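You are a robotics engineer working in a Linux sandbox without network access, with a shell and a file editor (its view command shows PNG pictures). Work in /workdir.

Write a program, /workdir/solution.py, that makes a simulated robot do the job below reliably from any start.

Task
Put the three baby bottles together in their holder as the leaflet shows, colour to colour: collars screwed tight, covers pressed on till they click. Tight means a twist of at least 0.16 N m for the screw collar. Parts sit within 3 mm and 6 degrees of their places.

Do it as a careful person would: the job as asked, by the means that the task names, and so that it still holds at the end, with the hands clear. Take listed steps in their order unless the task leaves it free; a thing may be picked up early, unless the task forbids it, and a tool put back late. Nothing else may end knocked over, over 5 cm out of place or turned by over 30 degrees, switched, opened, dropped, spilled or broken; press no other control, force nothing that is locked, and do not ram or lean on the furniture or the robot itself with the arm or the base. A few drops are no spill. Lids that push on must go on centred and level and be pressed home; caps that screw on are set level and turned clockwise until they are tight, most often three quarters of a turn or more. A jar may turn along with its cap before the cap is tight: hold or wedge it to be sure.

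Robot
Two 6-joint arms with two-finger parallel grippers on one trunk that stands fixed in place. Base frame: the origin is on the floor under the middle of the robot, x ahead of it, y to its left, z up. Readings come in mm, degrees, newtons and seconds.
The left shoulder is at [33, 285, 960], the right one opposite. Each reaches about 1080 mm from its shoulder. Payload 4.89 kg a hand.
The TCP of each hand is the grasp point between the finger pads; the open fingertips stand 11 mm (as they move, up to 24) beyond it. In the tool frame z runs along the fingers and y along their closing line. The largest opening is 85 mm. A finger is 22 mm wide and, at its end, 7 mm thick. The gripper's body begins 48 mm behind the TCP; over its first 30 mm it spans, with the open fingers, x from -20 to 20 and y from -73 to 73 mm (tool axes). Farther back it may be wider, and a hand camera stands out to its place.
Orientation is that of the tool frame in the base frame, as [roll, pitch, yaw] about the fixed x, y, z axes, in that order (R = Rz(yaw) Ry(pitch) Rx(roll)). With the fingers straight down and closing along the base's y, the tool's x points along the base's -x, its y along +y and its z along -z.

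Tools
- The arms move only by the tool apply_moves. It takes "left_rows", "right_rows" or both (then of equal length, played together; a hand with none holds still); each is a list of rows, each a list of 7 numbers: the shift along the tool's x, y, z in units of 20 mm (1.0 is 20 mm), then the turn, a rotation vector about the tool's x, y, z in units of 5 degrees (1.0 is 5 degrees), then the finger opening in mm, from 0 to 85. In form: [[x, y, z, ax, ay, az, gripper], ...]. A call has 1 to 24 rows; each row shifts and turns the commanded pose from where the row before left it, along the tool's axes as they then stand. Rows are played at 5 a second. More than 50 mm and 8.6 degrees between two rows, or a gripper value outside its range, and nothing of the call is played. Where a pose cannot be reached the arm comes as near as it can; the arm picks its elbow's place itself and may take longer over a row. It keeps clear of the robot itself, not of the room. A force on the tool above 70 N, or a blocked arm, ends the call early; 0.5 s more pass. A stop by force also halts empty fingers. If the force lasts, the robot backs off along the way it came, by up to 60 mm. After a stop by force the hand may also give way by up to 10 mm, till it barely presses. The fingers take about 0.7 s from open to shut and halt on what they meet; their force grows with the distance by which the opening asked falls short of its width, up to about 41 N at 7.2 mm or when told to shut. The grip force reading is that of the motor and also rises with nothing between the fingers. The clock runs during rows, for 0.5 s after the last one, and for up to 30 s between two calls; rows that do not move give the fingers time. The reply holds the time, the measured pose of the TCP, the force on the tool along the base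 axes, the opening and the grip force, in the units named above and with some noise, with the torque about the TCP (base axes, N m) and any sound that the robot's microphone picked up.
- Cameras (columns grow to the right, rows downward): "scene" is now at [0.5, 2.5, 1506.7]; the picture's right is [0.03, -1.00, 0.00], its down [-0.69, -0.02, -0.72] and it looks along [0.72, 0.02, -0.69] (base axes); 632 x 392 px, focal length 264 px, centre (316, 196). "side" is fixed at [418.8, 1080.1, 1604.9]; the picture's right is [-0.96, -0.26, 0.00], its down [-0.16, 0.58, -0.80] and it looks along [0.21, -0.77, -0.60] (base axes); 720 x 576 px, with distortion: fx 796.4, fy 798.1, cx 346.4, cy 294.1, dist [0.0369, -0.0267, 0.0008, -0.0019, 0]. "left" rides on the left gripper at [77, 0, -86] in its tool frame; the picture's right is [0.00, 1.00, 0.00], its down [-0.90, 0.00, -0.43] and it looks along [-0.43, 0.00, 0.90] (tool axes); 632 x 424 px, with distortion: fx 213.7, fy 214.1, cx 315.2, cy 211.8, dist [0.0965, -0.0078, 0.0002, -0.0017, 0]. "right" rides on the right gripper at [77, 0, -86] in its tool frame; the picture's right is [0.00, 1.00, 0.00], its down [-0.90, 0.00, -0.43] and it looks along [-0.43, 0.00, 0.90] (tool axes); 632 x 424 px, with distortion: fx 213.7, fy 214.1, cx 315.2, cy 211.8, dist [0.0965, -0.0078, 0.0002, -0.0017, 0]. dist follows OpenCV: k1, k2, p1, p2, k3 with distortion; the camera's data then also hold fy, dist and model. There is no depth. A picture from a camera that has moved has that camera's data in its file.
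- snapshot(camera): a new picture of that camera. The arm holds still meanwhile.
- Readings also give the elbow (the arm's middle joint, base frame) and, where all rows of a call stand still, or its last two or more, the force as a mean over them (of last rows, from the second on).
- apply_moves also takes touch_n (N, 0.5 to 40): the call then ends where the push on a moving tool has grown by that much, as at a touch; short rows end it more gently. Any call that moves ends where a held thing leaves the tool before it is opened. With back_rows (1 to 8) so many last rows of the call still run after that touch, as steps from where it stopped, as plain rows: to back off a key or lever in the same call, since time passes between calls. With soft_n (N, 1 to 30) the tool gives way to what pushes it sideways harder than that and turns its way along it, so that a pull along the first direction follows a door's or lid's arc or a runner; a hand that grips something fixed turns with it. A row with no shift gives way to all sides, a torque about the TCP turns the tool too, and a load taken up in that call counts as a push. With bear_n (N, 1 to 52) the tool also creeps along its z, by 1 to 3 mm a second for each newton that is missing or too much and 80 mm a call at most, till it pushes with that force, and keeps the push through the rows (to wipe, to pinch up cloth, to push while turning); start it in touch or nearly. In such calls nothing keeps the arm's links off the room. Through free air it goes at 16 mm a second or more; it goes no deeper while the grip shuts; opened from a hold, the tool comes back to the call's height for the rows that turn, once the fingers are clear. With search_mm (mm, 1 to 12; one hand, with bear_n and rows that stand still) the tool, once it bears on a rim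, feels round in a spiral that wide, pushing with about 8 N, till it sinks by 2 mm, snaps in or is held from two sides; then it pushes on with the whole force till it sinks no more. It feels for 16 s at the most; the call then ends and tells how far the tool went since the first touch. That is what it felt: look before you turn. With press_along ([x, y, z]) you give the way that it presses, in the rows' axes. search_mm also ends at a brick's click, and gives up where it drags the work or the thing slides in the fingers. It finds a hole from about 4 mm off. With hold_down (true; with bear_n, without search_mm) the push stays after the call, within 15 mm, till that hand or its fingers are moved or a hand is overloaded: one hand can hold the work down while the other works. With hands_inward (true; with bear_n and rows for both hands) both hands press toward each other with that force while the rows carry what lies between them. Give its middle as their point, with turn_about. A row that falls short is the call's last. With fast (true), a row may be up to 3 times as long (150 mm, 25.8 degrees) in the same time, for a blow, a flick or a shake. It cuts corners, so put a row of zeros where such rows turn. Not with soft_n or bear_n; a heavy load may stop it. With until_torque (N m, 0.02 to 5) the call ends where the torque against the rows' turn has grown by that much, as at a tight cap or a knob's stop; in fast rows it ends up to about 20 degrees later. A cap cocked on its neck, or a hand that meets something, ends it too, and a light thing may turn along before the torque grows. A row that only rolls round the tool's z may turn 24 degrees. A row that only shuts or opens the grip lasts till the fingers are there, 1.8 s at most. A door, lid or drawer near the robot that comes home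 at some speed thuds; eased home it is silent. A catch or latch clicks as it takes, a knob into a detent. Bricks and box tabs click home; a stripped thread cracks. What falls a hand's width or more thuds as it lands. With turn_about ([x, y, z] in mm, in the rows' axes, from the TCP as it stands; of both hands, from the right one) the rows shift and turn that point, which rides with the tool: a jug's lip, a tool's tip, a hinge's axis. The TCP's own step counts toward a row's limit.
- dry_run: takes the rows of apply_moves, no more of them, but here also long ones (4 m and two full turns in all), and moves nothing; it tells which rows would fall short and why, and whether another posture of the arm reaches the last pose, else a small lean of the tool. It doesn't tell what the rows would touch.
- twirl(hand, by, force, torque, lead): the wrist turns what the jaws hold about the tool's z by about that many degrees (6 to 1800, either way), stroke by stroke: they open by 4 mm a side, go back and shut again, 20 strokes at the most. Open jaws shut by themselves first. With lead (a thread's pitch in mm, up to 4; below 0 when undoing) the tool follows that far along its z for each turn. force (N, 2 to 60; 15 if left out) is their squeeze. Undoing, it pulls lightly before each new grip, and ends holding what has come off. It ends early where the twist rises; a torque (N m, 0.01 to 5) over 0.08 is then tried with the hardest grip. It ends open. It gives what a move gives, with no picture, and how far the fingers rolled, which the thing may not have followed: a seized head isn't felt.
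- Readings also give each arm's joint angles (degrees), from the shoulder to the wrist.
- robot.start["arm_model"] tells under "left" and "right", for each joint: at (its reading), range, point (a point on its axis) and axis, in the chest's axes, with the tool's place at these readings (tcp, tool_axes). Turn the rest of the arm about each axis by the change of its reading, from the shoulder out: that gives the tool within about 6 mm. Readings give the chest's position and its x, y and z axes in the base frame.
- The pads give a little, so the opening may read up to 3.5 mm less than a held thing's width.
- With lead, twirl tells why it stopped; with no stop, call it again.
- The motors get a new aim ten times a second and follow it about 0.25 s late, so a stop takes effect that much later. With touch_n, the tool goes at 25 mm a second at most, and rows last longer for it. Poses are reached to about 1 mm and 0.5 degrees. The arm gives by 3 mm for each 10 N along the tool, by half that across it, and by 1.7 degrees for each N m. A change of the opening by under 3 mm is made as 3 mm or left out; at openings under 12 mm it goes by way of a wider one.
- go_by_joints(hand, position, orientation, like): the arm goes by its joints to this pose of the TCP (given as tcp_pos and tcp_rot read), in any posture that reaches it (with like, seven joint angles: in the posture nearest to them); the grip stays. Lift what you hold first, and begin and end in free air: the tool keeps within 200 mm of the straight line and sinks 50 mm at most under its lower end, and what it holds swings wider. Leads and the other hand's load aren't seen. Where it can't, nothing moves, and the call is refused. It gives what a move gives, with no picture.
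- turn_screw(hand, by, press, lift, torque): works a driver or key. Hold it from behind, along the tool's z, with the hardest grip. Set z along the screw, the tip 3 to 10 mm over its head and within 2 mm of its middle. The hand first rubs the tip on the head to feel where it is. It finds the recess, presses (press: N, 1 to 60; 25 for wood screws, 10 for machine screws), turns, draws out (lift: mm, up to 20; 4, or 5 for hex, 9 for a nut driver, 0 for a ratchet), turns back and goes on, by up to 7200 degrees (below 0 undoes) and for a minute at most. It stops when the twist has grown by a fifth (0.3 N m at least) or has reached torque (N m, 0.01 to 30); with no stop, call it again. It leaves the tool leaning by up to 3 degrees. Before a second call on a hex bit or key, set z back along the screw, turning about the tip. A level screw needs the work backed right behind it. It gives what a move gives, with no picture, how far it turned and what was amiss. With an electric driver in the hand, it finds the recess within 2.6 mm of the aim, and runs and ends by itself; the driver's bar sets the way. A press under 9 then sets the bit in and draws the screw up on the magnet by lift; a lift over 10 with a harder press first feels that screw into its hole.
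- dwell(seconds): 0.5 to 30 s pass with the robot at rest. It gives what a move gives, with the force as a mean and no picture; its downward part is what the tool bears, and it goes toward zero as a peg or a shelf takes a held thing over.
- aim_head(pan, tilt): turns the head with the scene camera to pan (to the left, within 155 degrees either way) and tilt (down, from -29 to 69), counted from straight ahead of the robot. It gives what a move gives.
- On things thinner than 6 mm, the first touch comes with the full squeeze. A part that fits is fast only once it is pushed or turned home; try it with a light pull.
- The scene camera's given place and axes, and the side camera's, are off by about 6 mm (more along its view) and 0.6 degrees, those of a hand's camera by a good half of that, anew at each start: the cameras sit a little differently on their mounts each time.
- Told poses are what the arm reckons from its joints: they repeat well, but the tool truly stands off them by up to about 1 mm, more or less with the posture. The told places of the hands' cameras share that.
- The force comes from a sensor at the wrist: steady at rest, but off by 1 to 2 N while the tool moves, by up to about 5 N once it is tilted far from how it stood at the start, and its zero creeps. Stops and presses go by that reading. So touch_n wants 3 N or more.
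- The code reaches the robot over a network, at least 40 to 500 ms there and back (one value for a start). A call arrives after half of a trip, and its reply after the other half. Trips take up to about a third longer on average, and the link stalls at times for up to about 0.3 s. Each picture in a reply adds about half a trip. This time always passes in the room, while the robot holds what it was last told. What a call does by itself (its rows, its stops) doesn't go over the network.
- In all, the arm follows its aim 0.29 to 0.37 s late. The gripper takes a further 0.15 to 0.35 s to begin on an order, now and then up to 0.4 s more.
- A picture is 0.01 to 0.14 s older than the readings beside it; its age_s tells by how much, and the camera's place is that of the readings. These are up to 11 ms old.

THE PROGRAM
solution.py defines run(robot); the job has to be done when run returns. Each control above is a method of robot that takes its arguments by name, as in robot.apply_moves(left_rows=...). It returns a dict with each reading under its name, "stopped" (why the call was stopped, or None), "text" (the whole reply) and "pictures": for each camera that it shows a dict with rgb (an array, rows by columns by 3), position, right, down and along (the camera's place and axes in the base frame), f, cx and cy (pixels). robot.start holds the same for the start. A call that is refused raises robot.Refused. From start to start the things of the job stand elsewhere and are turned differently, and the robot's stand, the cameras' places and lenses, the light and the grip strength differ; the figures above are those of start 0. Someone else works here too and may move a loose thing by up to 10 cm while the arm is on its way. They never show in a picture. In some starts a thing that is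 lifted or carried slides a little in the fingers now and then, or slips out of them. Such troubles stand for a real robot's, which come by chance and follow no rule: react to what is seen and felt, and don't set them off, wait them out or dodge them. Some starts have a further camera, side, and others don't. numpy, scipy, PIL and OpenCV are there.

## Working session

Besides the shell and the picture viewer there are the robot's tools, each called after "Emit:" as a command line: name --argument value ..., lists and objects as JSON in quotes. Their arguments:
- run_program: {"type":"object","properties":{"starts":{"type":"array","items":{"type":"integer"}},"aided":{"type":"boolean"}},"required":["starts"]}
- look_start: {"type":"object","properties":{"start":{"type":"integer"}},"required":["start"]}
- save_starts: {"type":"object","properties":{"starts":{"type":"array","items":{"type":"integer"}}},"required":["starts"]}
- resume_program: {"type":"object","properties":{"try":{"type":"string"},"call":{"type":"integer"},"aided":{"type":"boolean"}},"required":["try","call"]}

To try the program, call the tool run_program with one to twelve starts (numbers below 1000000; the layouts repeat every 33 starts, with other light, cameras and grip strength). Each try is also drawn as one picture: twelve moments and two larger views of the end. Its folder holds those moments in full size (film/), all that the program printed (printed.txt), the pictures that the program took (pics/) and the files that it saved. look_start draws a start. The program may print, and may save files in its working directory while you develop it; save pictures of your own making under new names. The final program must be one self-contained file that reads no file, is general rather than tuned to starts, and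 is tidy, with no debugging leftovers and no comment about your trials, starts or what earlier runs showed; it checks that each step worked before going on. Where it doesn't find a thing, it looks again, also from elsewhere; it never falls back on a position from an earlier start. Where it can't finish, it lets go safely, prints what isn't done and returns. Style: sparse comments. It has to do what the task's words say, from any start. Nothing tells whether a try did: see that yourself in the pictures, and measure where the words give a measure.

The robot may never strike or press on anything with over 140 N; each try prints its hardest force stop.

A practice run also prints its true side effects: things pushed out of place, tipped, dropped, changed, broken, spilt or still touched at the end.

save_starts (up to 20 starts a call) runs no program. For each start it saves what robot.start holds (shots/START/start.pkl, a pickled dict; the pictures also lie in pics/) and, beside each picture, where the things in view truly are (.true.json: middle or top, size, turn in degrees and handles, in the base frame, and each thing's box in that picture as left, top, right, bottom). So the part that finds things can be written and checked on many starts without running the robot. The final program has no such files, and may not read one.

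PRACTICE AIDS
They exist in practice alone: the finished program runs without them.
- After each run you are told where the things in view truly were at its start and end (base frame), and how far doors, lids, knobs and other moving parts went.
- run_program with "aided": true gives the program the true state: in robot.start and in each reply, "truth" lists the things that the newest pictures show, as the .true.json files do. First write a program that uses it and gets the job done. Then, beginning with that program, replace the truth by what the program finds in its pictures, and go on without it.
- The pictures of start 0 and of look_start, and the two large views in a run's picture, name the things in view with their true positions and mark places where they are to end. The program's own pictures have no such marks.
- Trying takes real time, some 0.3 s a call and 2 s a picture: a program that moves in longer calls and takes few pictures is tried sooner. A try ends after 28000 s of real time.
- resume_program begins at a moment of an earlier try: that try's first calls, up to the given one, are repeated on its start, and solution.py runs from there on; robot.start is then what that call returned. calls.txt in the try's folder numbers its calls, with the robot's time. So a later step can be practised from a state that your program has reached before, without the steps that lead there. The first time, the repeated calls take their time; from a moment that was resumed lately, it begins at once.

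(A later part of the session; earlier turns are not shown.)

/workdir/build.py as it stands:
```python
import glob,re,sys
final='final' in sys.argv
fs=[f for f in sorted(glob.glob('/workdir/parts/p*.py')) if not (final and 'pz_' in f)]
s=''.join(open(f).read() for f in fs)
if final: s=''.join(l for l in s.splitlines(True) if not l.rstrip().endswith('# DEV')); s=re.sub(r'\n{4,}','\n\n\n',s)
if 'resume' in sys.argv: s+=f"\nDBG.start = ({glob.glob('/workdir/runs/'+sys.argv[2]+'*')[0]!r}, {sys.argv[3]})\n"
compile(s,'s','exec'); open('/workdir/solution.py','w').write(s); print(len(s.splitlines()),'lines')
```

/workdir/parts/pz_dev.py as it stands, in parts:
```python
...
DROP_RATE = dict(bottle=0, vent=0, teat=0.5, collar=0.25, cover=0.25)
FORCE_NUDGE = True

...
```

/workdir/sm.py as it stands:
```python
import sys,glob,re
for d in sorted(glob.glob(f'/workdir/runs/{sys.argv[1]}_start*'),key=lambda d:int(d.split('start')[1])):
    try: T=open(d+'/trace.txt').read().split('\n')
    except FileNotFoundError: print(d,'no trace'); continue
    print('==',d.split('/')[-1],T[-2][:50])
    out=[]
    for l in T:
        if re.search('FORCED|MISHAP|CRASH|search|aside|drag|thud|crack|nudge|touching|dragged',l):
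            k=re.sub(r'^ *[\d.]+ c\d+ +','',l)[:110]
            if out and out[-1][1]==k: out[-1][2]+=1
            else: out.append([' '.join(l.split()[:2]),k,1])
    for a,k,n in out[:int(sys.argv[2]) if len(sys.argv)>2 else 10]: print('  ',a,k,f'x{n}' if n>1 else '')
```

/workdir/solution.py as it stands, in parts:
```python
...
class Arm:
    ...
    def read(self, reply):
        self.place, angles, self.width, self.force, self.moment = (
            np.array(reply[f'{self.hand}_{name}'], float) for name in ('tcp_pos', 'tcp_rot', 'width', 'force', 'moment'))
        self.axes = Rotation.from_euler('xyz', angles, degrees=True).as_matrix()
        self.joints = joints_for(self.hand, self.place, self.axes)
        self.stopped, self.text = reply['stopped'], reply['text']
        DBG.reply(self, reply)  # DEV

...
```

Emit:
run_program --starts '[99,70,71,72]' --aided true

```text
start 99: the program ran to its end; ended at 1760 s after 722 calls; force stops 0; side effects: bb teat on the floor; picture: runs/029_start99/film.png
truly, at the start (base frame, mm): bottle holder middle [812.0, 64.0, 755.0], turned 23.0 degrees; feeding bottle middle [890.0, 336.0, 799.0], turned -180.0 degrees; vent tube middle [739.0, -157.0, 756.0], turned -168.0 degrees; rubber teat middle [811.0, -168.0, 768.0], turned -153.0 degrees; feeding bottle middle [619.0, 246.0, 799.0], turned -159.0 degrees; vent tube middle [942.0, -209.0, 782.0], turned -106.0 degrees; rubber teat middle [585.0, -248.0, 760.0], turned 86.0 degrees; feeding bottle middle [867.0, 418.0, 799.0], turned -167.0 degrees; vent tube middle [935.0, -375.0, 782.0], turned 19.0 degrees; rubber teat middle [700.0, -395.0, 768.0], turned 100.0 degrees; screw collar middle [595.0, -326.0, 755.0], turned 162.0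 degrees; teat cover middle [713.0, 200.0, 771.0], turned 167.0 degrees; screw collar middle [616.0, -149.0, 756.0], turned -114.0 degrees; teat cover middle [628.0, 410.0, 771.0], turned 92.0 degrees; screw collar middle [855.0, -432.0, 750.0], turned 104.0 degrees; teat cover middle [721.0, 335.0, 771.0], turned 61.0 degrees
truly, at the end (base frame, mm): bottle holder middle [804.0, 70.0, 755.0], turned 23.0 degrees; feeding bottle middle [726.0, 35.0, 803.0], turned 154.0 degrees; vent tube middle [883.0, 104.0, 828.0], turned 125.0 degrees; rubber teat middle [725.0, 35.0, 876.0], turned -165.0 degrees; feeding bottle middle [805.0, 69.0, 803.0], turned 142.0 degrees; vent tube middle [805.0, 70.0, 828.0], turned -91.0 degrees; rubber teat middle [379.0, -198.0, 19.0], turned -38.0 degrees; feeding bottle middle [883.0, 104.0, 803.0], turned -165.0 degrees; vent tube middle [726.0, 35.0, 828.0], turned 53.0 degrees; rubber teat middle [805.0, 70.0, 876.0], turned 114.0 degrees; screw collar middle [726.0, 35.0, 854.0], turned -67.0 degrees; teat cover middle [726.0, 35.0, 880.0], turned 148.0 degrees; screw collar middle [805.0, 69.0, 854.0], turned 39.0 degrees; teat cover middle [805.0, 69.0, 880.0], turned 11.0 degrees; screw collar middle [855.0, -432.0, 750.0], turned 104.0 degrees; teat cover middle [721.0, 335.0, 771.0], turned 61.0 degrees
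Note: a bottle has been moved.
Note: the teat slipped out of the fingers.
Note: the teat slipped out of the fingers.
Note: the beige teat is out of reach.
Note: the beige teat is out of reach.
Note: the teat slipped out of the fingers.
Note: the beige teat is out of reach.
Not done: no teat on the yellow place; no collar on the yellow place; no cover on the yellow place.

start 70: the program ran to its end; ended at 1310 s after 585 calls; force stops 0; side effects: none; picture: runs/029_start70/film.png
truly, at the start (base frame, mm): bottle holder middle [714.0, 30.0, 755.0], turned 180.0 degrees; feeding bottle middle [517.0, 380.0, 799.0], turned -57.0 degrees; vent tube middle [604.0, -170.0, 761.0], turned 108.0 degrees; rubber teat middle [702.0, -160.0, 768.0], turned 129.0 degrees; feeding bottle middle [712.0, 236.0, 799.0], turned 45.0 degrees; vent tube middle [636.0, -332.0, 761.0], turned 82.0 degrees; rubber teat middle [568.0, -266.0, 768.0], turned 153.0 degrees; feeding bottle middle [704.0, 355.0, 799.0], turned 60.0 degrees; vent tube middle [697.0, -277.0, 761.0], turned -18.0 degrees; rubber teat middle [848.0, -290.0, 764.0], turned -25.0 degrees; screw collar middle [494.0, -367.0, 755.0], turned -81.0 degrees; teat cover middle [564.0, 235.0, 771.0], turned -62.0 degrees; screw collar middle [514.0, -148.0, 758.0], turned -169.0 degrees; teat cover middle [795.0, 342.0, 771.0], turned 121.0 degrees; screw collar middle [840.0, -222.0, 755.0], turned 82.0 degrees; teat cover middle [624.0, 466.0, 768.0], turned 39.0 degrees
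truly, at the end (base frame, mm): bottle holder middle [712.0, 33.0, 755.0], turned 179.0 degrees; feeding bottle middle [799.0, 31.0, 803.0], turned -96.0 degrees; vent tube middle [799.0, 31.0, 828.0], turned 138.0 degrees; rubber teat middle [798.0, 31.0, 876.0], turned 76.0 degrees; feeding bottle middle [713.0, 33.0, 803.0], turned 19.0 degrees; vent tube middle [628.0, 36.0, 828.0], turned 100.0 degrees; rubber teat middle [627.0, 36.0, 876.0], turned 137.0 degrees; feeding bottle middle [627.0, 35.0, 803.0], turned 178.0 degrees; vent tube middle [713.0, 33.0, 828.0], turned 58.0 degrees; rubber teat middle [712.0, 33.0, 876.0], turned -6.0 degrees; screw collar middle [799.0, 31.0, 854.0], turned 129.0 degrees; teat cover middle [799.0, 31.0, 880.0], turned -107.0 degrees; screw collar middle [713.0, 33.0, 854.0], turned 46.0 degrees; teat cover middle [713.0, 33.0, 880.0], turned 129.0 degrees; screw collar middle [627.0, 35.0, 854.0], turned -101.0 degrees; teat cover middle [627.0, 35.0, 880.0], turned -22.0 degrees
Note: the bottle slipped out of the fingers.
Note: the bottle lies badly in the fingers.
Note: the vent slipped out of the fingers.
Note: the teat slipped out of the fingers.
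The three bottles are assembled.

start 71: the program ran to its end; ended at 1299 s after 655 calls; force stops 0; side effects: none; picture: runs/029_start71/film.png
truly, at the start (base frame, mm): bottle holder middle [695.0, 30.0, 755.0], turned -90.0 degrees; feeding bottle middle [671.0, 287.0, 799.0], turned 102.0 degrees; vent tube middle [792.0, -138.0, 756.0], turned -107.0 degrees; rubber teat middle [665.0, -184.0, 768.0], turned -90.0 degrees; feeding bottle middle [900.0, 256.0, 766.0], turned 89.0 degrees; vent tube middle [799.0, -411.0, 757.0], turned -177.0 degrees; rubber teat middle [611.0, -253.0, 768.0], turned -58.0 degrees; feeding bottle middle [754.0, 399.0, 799.0], turned -95.0 degrees; vent tube middle [660.0, -346.0, 761.0], turned -161.0 degrees; rubber teat middle [844.0, -290.0, 760.0], turned -11.0 degrees; screw collar middle [706.0, -260.0, 758.0], turned -38.0 degrees; teat cover middle [518.0, 206.0, 769.0], turned -139.0 degrees; screw collar middle [595.0, -131.0, 756.0], turned -74.0 degrees; teat cover middle [678.0, 369.0, 771.0], turned -161.0 degrees; screw collar middle [542.0, -293.0, 758.0], turned -179.0 degrees; teat cover middle [600.0, 356.0, 771.0], turned 165.0 degrees
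truly, at the end (base frame, mm): bottle holder middle [694.0, 31.0, 755.0], turned -90.0 degrees; feeding bottle middle [695.0, 117.0, 803.0], turned -9.0 degrees; vent tube middle [694.0, 30.0, 828.0], turned -50.0 degrees; rubber teat middle [695.0, 117.0, 876.0], turned 175.0 degrees; feeding bottle middle [695.0, 31.0, 803.0], turned 179.0 degrees; vent tube middle [695.0, -55.0, 828.0], turned 121.0 degrees; rubber teat middle [695.0, 30.0, 876.0], turned -111.0 degrees; feeding bottle middle [695.0, -55.0, 803.0], turned -113.0 degrees; vent tube middle [695.0, 117.0, 828.0], turned 18.0 degrees; rubber teat middle [695.0, -55.0, 876.0], turned 23.0 degrees; screw collar middle [695.0, 117.0, 854.0], turned 62.0 degrees; teat cover middle [695.0, 117.0, 880.0], turned -175.0 degrees; screw collar middle [695.0, 31.0, 854.0], turned 74.0 degrees; teat cover middle [695.0, 31.0, 880.0], turned -146.0 degrees; screw collar middle [695.0, -55.0, 854.0], turned 43.0 degrees; teat cover middle [695.0, -55.0, 880.0], turned 121.0 degrees
Note: the vent slipped out of the fingers.
Note: the vent slipped out of the fingers.
The three bottles are assembled.

start 72: the program ran to its end; ended at 1376 s after 605 calls; force stops 0; side effects: none; picture: runs/029_start72/film.png
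truly, at the start (base frame, mm): bottle holder middle [667.0, 183.0, 755.0], turned 171.0 degrees; feeding bottle middle [686.0, 455.0, 799.0], turned -3.0 degrees; vent tube middle [869.0, -43.0, 753.0], turned 3.0 degrees; rubber teat middle [641.0, -54.0, 768.0], turned 88.0 degrees; feeding bottle middle [673.0, 358.0, 799.0], turned 160.0 degrees; vent tube middle [656.0, -325.0, 782.0], turned -57.0 degrees; rubber teat middle [481.0, -171.0, 760.0], turned 85.0 degrees; feeding bottle middle [655.0, 539.0, 799.0], turned 3.0 degrees; vent tube middle [718.0, -131.0, 761.0], turned -50.0 degrees; rubber teat middle [806.0, -193.0, 768.0], turned 170.0 degrees; screw collar middle [494.0, -332.0, 750.0], turned 145.0 degrees; teat cover middle [828.0, 351.0, 769.0], turned -30.0 degrees; screw collar middle [514.0, -39.0, 755.0], turned -162.0 degrees; teat cover middle [598.0, 435.0, 771.0], turned -40.0 degrees; screw collar middle [557.0, -233.0, 758.0], turned -10.0 degrees; teat cover middle [539.0, 513.0, 771.0], turned -33.0 degrees
truly, at the end (base frame, mm): bottle holder middle [668.0, 180.0, 755.0], turned 171.0 degrees; feeding bottle middle [752.0, 166.0, 803.0], turned -13.0 degrees; vent tube middle [583.0, 192.0, 828.0], turned 123.0 degrees; rubber teat middle [752.0, 166.0, 876.0], turned 57.0 degrees; feeding bottle middle [668.0, 179.0, 803.0], turned 123.0 degrees; vent tube middle [668.0, 179.0, 828.0], turned -40.0 degrees; rubber teat middle [668.0, 179.0, 876.0], turned 107.0 degrees; feeding bottle middle [583.0, 192.0, 803.0], turned -2.0 degrees; vent tube middle [753.0, 166.0, 828.0], turned -132.0 degrees; rubber teat middle [582.0, 192.0, 876.0], turned -136.0 degrees; screw collar middle [752.0, 166.0, 854.0], turned -62.0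 degrees; teat cover middle [752.0, 166.0, 880.0], turned -65.0 degrees; screw collar middle [668.0, 179.0, 854.0], turned 26.0 degrees; teat cover middle [668.0, 179.0, 880.0], turned -55.0 degrees; screw collar middle [583.0, 192.0, 854.0], turned 150.0 degrees; teat cover middle [583.0, 192.0, 880.0], turned -93.0 degrees
Note: the vent slipped out of the fingers.
Note: the vent slipped out of the fingers.
Note: the teat slipped out of the fingers.
Note: the teat slipped out of the fingers.
The three bottles are assembled.
```

```bash
cd /workdir; python sm.py 029 40
```

```text
== 029_start70 1309.4 c585 END real 935.28 cpu 130.64
   179.1 c74 MISHAP the bottle slipped out of the fingers 
   196.2 c82 search 1 [<yellow bottle [667.7 322.5 773.1] t90 s0.67>] 
   240.3 c104 MISHAP the bottle lies badly in the fingers 
   280.6 c123 search 1 [<yellow bottle [698.1 265.6 772.7] t91 s0.67>] 
   418.2 c185 plan aside <blue vent [ 636.2 -331.6  761.4] t77 s0.75> right -75 0.38 0.46 <blue vent [ 604.  -472.   753.7]  
   487.8 c213 search 1 [<blue vent [ 603.7 -472.4  753.8] t77 s0.72>] 
   513.9 c224 MISHAP the vent slipped out of the fingers 
   531.8 c233 search 1 [<blue vent [ 592.  -472.3  753.6] t77 s0.73>] 
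   642.6 c285 plan aside <beige teat [ 567.6 -265.8  767.8] t0 s1.09> 0 <beige teat [ 694.  -472.   760.8] t0 s0.00> 
   685.5 c292 FORCED DROP beige teat 
   689.9 c293 MISHAP the teat slipped out of the fingers 
   712.1 c303 search 1 [<beige teat [ 566.5 -264.   767.6] t1 s1.05>] 
== 029_start71 1298.6 c655 END real 985.09 cpu 160.30
   41.5 c26 plan aside <pink bottle [899.5 256.9 766.4] t90 s0.72> left -90 0.79 0.64 <pink bottle [690.  536.  766.9] t90 
   127.4 c56 search 1 [<pink bottle [689.7 527.7 765.2] t91 s0.72>] 
   275.6 c134 MISHAP the vent slipped out of the fingers 
   299.3 c144 search 1 [<blue vent [ 869.7 -142.3  752.5] t77 s0.78>] 
   299.3 c144 plan aside <blue vent [ 869.7 -142.3  752.5] t77 s0.78> right -90 22.79 1.22 <blue vent [818.  -56.  753.7] t7 
   367.6 c174 search 1 [<blue vent [806.6 -57.7 753.7] t78 s0.74>] 
   395.4 c185 MISHAP the vent slipped out of the fingers 
   412.7 c194 search 1 [<blue vent [814.8 -65.6 753.3] t77 s0.82>] 
   516.8 c249 plan aside <blue vent [ 798.8 -411.2  757.1] t70 s0.74> right -75 0.82 0.56 <blue vent [ 690.  -478.   753.7]  
   578.1 c277 search 1 [<blue vent [ 690.1 -478.4  753. ] t77 s0.75>] 
   669.7 c325 plan aside <beige teat [ 610.5 -253.1  767.8] t0 s1.03> 0 <beige teat [ 634.  -328.   768.8] t0 s0.00> 
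   752.5 c356 search 1 [<beige teat [ 625.8 -326.   767. ] t1 s1.06>] 
== 029_start72 1375.3 c605 END real 944.66 cpu 112.41
   299.3 c130 MISHAP the vent slipped out of the fingers 
   316.9 c139 search 1 [<blue vent [871.7 -44.3 752.7] t77 s0.79>] 
   395.4 c174 TEXT heard: thud stop11 the held thing left the tool; the commanded pose is now the measured one 
   397.2 c175 MISHAP the vent slipped out of the fingers 
   411.9 c183 search 1 [<blue vent [731.9   0.4 753.1] t78 s0.78>] 
   481.4 c211 plan aside <beige teat [ 479.3 -171.7  759.8] t0 s0.86> 0 <beige teat [ 654.  -172.   768.8] t0 s0.00> 
   570.0 c240 search 1 [<beige teat [ 651.5 -175.7  766.7] t1 s1.03>] 
   687.4 c297 FORCED DROP beige teat 
   691.6 c298 MISHAP the teat slipped out of the fingers 
   708.8 c306 search 1 [<beige teat [853.9 -47.1 753.1] t108 s0.70>] 
   708.8 c306 nudge <beige teat [853.9 -47.1 753.1] t108 s0.70> [-0.3  0.9 -0.3] right [-14.8  83.7   0. ] 30.00 0.00 771.73 
   731.7 c311 dragged [-5.6 30.6 -0.4] stop5 touch  [ 0.1  0.  -0.5] 
   758.4 c322 search 1 [<beige teat [862.8 -27.4 752.2] t114 s1.02>] 
   758.4 c322 plan aside <beige teat [862.8 -27.4 752.2] t114 s1.02> left 90 7.58 6.82 <beige teat [712.  394.  775.9] t32 s 
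   831.0 c352 search 1 [<beige teat [721.4 403.  766.5] t0 s1.05>] 
   847.4 c361 FORCED DROP beige teat 
   852.1 c362 MISHAP the teat slipped out of the fingers 
   874.8 c372 search 1 [<beige teat [721.3 402.  766.4] t0 s1.07>] 
== 029_start99 1760.0 c722 END real 1147.05 cpu 228.25
   50.7 c26 drag [-9.2  7.7  0. ] left 0.79 
   190.6 c77 search 1 [<green bottle [824.4 354.3 801.3] t1 s0.51>] 
   190.6 c77 MISHAP a bottle has been moved 
   437.9 c193 plan aside <beige teat [ 811.2 -169.3  767.8] t0 s1.04> 0 <beige teat [780.  -68.  760.8] t0 s0.00> 
   523.8 c223 search 1 [<beige teat [784.  -68.6 760.1] t1 s0.84>] 
   640.2 c279 FORCED DROP beige teat 
   645.3 c280 MISHAP the teat slipped out of the fingers 
   668.4 c290 search 1 [<beige teat [ 583.6 -249.6  765.4] t12 s0.84>] 
   687.2 c298 FORCED DROP beige teat 
   690.5 c299 MISHAP the teat slipped out of the fingers 
   712.7 c308 search 1 [<beige teat [ 622.4 -180.9  758.8] t164 s0.81>] 
   739.5 c317 search 1 [<beige teat [ 620.2 -183.7  760.2] t163 s0.78>] 
   739.5 c317 MISHAP the beige teat is out of reach 
   766.9 c326 search 1 [<beige teat [ 618.9 -184.5  760.8] t163 s0.81>] 
   766.9 c326 MISHAP the beige teat is out of reach 
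   766.9 c326 nudge <beige teat [ 618.9 -184.5  760.8] t163 s0.81> [ 0.14 -0.26 -0.96] right [-50.   0.   0.] 30.00 1.00 783 
   791.9 c332 dragged [-46.8   0.1   2. ] stop7 touch  [0.4 1.  0.2] 
   812.2 c342 search 1 [<beige teat [ 595.1 -202.5  756.8] t98 s0.91>] 
   812.2 c342 plan aside <beige teat [ 595.1 -202.5  756.8] t98 s0.91> left 90 39.72 9.30 <beige teat [822.  278.  775.9] t3 
   846.2 c354 FORCED DROP beige teat 
   850.6 c355 MISHAP the teat slipped out of the fingers 
   864.6 c363 search 2 [<green collar [ 595.4 -334.5  756.1] t11 s0.68>] 
   996.5 c414 search hunt [[teat beige]] 
   1131.3 c465 search hunt [] 
   1166.2 c474 search 1 [] 
   1292.7 c525 search hunt [[teat beige]] 
   1292.7 c525 MISHAP the beige teat is out of reach 
   1420.9 c576 search hunt [] 
```

```bash
cd /workdir; cp -r parts parts_029; (timeout 550 python t_mc.py 11 150 > v/mc11.txt 2>&1 &) ; timeout 550 python t_mc.py 12 150 > v/mc12.txt 2>&1; sleep 5; cat v/mc11.txt v/mc12.txt | awk '{print $2, $1}' | sort | uniq -c; grep -h "^none" v/mc11.txt v/mc12.txt
```

```text
      2 bottle awkward
      2 bottle detour0w51
      1 bottle detour0w51*
     40 bottle direct
      1 collar detour40w49
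     23 collar detour88w49
     30 collar direct
      1 collar drag
      2 cover awkward
      2 cover detour0w49
      2 cover detour25w49
      1 cover detour25w49*
     21 cover detour91w49
     33 cover direct
      1 cover drag
      1 cover none
      3 teat awkward
      7 teat detour114w28
     16 teat detour32w28
     11 teat direct
     20 teat drag
      4 teat none
      1 vent awkward
     12 vent deadend127w8
      1 vent detour77w20
     22 vent detour77w8
      1 vent detour77w8*
     25 vent direct
      1 vent none
none vent 127 028_start76 [751. -50. 784.] [(50, 'bottle'), (50, 'ring')] 1
none teat 114 026_start34 [779.  60. 764.] [(56, 'bottle'), (56, 'teat')] 2
none teat 114 027_start49 [649.  -7. 764.] [(52, 'bottle'), (52, 'vent')] 2
none teat 114 023_start12 [862. 150. 764.] [(61, 'bottle'), (61, 'vent')] 1
none cover 93 024_start36 [718.  25. 777.] [(57, 'bottle'), (57, 'collar')] 2
none teat 114 026_start43 [744. -47. 764.] [(56, 'bottle'), (56, 'ring')] 1
```

View /workdir/runs/029_start72/film.png

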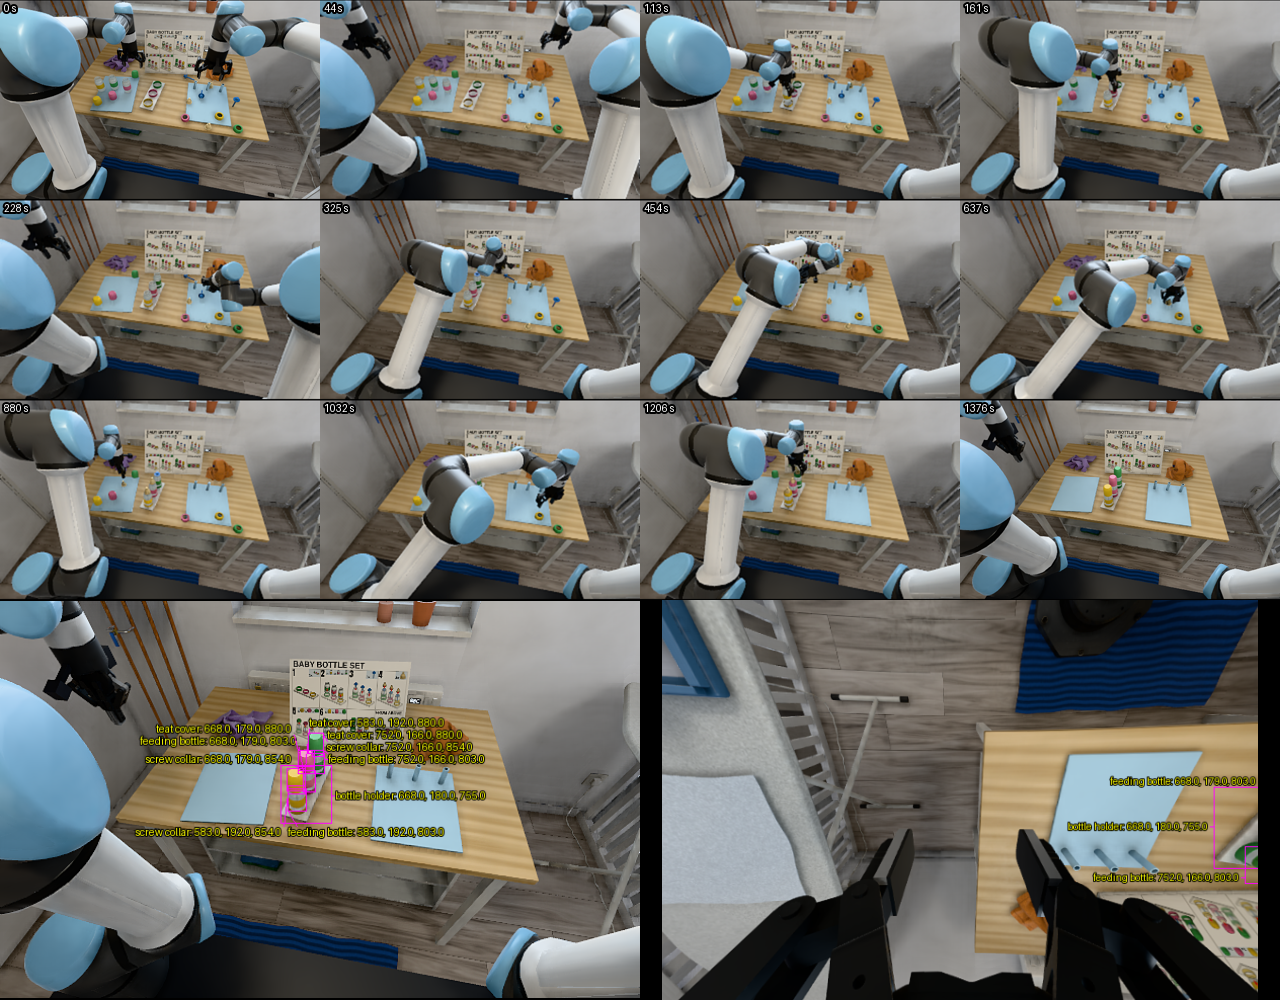

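```bash
cd /workdir; sed -i 's/^DROP_RATE = .*/DROP_RATE = None/; s/^FORCE_NUDGE = True/FORCE_NUDGE = False/' parts/pz_dev.py; python build.py final; grep -n "DEV\|DBG\|CANDS\|print(" solution.py; python -m pyflakes solution.py 2>&1 | head; awk '{ if (length($0)>130) n++; if (length($0)>120) m++ } END {print n, m}' solution.py; awk 'length($0)>130 {print FILENAME": "FNR": "length($0)}' solution.py | wc -l
python - <<'E'
import ast,re,collections
s=open('/workdir/solution.py').read(); t=ast.parse(s)
names=collections.Counter(re.findall(r'[A-Za-z_]\w*',s))
defs=[n.name for n in ast.walk(t) if isinstance(n,(ast.FunctionDef,ast.ClassDef))]
st=[n.id for n in ast.walk(t) if isinstance(n,ast.Name) and isinstance(n.ctx,ast.Store)]+[n.attr for n in ast.walk(t) if isinstance(n,ast.Attribute) and isinstance(n.ctx,ast.Store)]
print('used once:',sorted({d for d in defs+st if names[d]<2}))
for f in ast.walk(t):
    if isinstance(f,ast.FunctionDef):
        loads={n.id for n in ast.walk(f) if isinstance(n,ast.Name) and isinstance(n.ctx,ast.Load)}
        un=({n.id for n in ast.walk(f) if isinstance(n,ast.Name) and isinstance(n.ctx,ast.Store)}|{a.arg for a in f.args.args})-loads-{'_','self','cls'}
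        if un: print(f.name,un)
al={n.attr for n in ast.walk(t) if isinstance(n,ast.Attribute) and isinstance(n.ctx,ast.Load)}
print('attrs never read:',{n.attr for n in ast.walk(t) if isinstance(n,ast.Attribute) and isinstance(n.ctx,ast.Store)}-al)
E
grep -n "#" solution.py | cut -c1-170
```

```text
1883 lines
1845:            print(f'Note: {mishap}.')
1883:    print('Not done: ' + '; '.join(job.undone()) + '.' if job.undone() else 'The three bottles are assembled.')
python3.13: No module named pyflakes
13 68
13
used once: []
attrs never read: {'force'}
54:# ---------------------------------------------------------------- shapes
162:# ---------------------------------------------------------------- the gripper's shape, in the tool frame
202:# ---------------------------------------------------------------- pictures
332:# ---------------------------------------------------------------- fitting shapes to pictures
402:        frame = frame_with(thing.axis, view.tool[1][:, 1]) * [1, min((view.width + 0.7) / 28, 1), 1]  # the grip flattens it
554:    if norm(best.heart - part.heart) < 4.5 and angle_between(best.axis, part.axis) < 6:  # within the picture's own error
592:# ---------------------------------------------------------------- finding things
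842:# ---------------------------------------------------------------- the arms' geometry (the left one mirrors the right)
915:# ---------------------------------------------------------------- keeping clear
973:# ---------------------------------------------------------------- choosing grips
975:# For each kind: from which end the grip is measured (1: foot), how far the fingers stay from that end, and the width there.
976:# The first grip is the one to assemble with; the others serve to lay a part down another way.
1089:# ---------------------------------------------------------------- what is where
1096:# Tilts at which a part may be let go on the table, each with the tilt that it then comes to rest at.
1248:# ---------------------------------------------------------------- moving an arm
1330:        if norm(goal - self.place) > 5:  # after pressing, the first part of the way only takes the push off
1351:# ---------------------------------------------------------------- the job
1353:# Poses of the right hand over the table (place, yaw, lean); the left hand takes their mirror images.
1358:# Grips for screwing (height of the fingertips, width), and strokes (grip, press, turn). Only the step bears a hard press.
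1373:    # ---- getting about
1394:    # ---- looking
1526:        # A flat view says little about the distance along it.
1548:    # ---- taking and putting
1617:                # The flattened teat is tight on the vent's knob: let it spring back, and push its flange down.
1628:        if kind in ('collar', 'cover'):  # these are checked by feel as they are fastened
1710:    # ---- screwing and pressing
1769:                elif self.grip_collar(arm, collar, start @ turn(UP * back), *COLLAR_BODY):  # it jammed askew on the thread
1799:    # ---- the whole
```

```bash
cd /workdir; grep -n "" parts/p[0-9]*.py | awk -F: '{l=length($0)-length($1)-length($2)-2; if (l>128 && $0 !~ /# DEV/) print}' ; cat ed.py; sed -n 50,56p solution.py; sed -n 198,204p solution.py; sed -n 588,594p solution.py
```

```text
parts/p4_fit.py:225:        unlikely = norm(shift) / 300 + norm(shift - down * max(shift @ down, 0)) / 100 + angle_between(trial.axis, part.axis) / 200
parts/p4_fit.py:226:        trials.append((worth[coloured(trial, screen, view.eye)].sum() + trial.score * np.sqrt(trial.seen) / 10 - unlikely, trial))
parts/p4_fit.py:236:    stiffness = np.concatenate(slacks + [[4, 4, 4, 0.5, 0.5, 0.5]] * len(cameras) + [[0.3, 0.3, 0.3, 0.06, 0.06, 0.06]] * len(views)) ** -2.0
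parts/p5_find.py:76:            kernel = -np.sign(beyond) * np.clip(1 - abs(beyond) / 20, 0, 1) * ~((behind > 0) & (local[..., 0] > size[0] / 2 - 20))
parts/p5_find.py:116:        inner, outer = (padded.ravel()[at + np.round((p - UP * heart) @ frame_about(axis).T / CELL).astype(int) @ strides].mean(1)
parts/p5_find.py:176:    cores = [t.foot + np.outer(np.linspace(*dict(vent=(66, 78), bottle=(22, 86), cover=(18, 28)).get(t.kind, (10, 14)), 5), t.axis)
parts/p6_plan.py:86:        self.floors = np.dstack([np.int16(cv2.dilate(heights, disc) + margin + 0.5) for disc, margin in zip(discs, self.MARGINS)])
parts/p6_plan.py:193:    usable = within_range(joints) & within_range(above) & (abs(joints - above)[:, 5] < 90) & (lean < 80) & (abs(axes[:, 2, 1]) < 0.52)
parts/p6_plan.py:242:        axes = np.array([turn(np.cross(outward, UP) * lean) @ facing_down(side + yaw) for lean in (0, 15, 30) for yaw in (0, -20, 20)])
parts/p7_scene.py:11:LAID_AT = dict(bottle={0: 0, 90: 90}, vent={77: 77, 127: 127}, teat={0: 0, 32: 0, 114: 114}, collar={0: 0, 40: 0, 88: 90, 180: 180},
parts/p7_scene.py:136:            costs = sum(appraise(arm, starts + way * length * share, axes, around if share else everything, hand_points(FORK, FORK), 60)
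parts/p7_scene.py:139:            found.append((costs[k] / 3 + height / 2 - rooms[-1] - length / 5, arm, starts[k], starts[k] + way * length, axes[k]))
parts/p7_scene.py:144:                          for x in np.linspace(-0.5, 0.5, 65) * HOLDER_SIZE[0] for y in np.linspace(-0.5, 0.5, 23) * HOLDER_SIZE[1]])
parts/p7_scene.py:155:                if distance and self.table.at(taken, self.shifted_holder(shift)).sum() > self.table.at(taken, self.shifted_holder(0)).sum():
parts/p9_job.py:297:            for pose in sorted(viewpoints(arm, part.heart, self.obstacles()), key=lambda pose: norm(turn_of(pose[1] @ arm.axes.T)))[:1]:
parts/p9_job.py:389:            choices.append((cost.min() - 3 * (norm(arm.place - thing.foot) < 250), arm, places[cost.argmin()], axes[cost.argmin()]))
parts/p9_job.py:431:        arm, _, start = self.best_arm(collar, self.obstacles(stack), COLLAR_STEP[1], lambda arm: [(place, wound_back(arm.hand, place))])
parts/p9_job.py:482:                goals = [(Stop(arm, arm.hold, *goal[:2], (12,), goal[2]).cost, goal) for goal in self.scene.lay_downs(part, obstacles, tilt)]
def sub(f,a,b,n=1):
    f='/workdir/parts/'+f; s=open(f).read(); assert s.count(a)>=1,(f,a); open(f,'w').write(s.replace(a,b,n))
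def between(f,a,b,new):
    f='/workdir/parts/'+f; s=open(f).read(); i=s.index(a); j=s.index(b,i+1) if b else len(s); open(f,'w').write(s[:i]+new+s[j:])
H,S,G,V,F,N,P,C,A,J,D='p0_head.py p1_shapes.py p2_hand.py p3_view.py p4_fit.py p5_find.py p6_plan.py p7_scene.py p8_arm.py p9_job.py pz_dev.py'.split()
def frame_with(axis, side):
    side = unit(side - axis * (side @ axis))
    return np.column_stack([np.cross(side, axis), side, axis])

# ---------------------------------------------------------------- shapes

class Shape:
              ([box((-20, 20), 22, (-52, -100), 14), box((63, 98), 16, (-85, -118), 12), box((38, 63), 10, (-105, -125), 14),
                box((-54, -28), 18, (-83, -123), 14), np.array(barrel)], 6)]
    return np.vstack([np.column_stack([p, np.full(len(p), extra)]) for points, extra in groups for p in points])

# ---------------------------------------------------------------- pictures

WOOD_TINT, WOOD_WARMTH = np.array([0.18, 0.0, -0.35]), 0.0225
            view.sway = total[columns]
            view.aim()


# ---------------------------------------------------------------- finding things

WORK_AREA = np.array([[410.0, -660.0], [1090.0, 780.0]])
```

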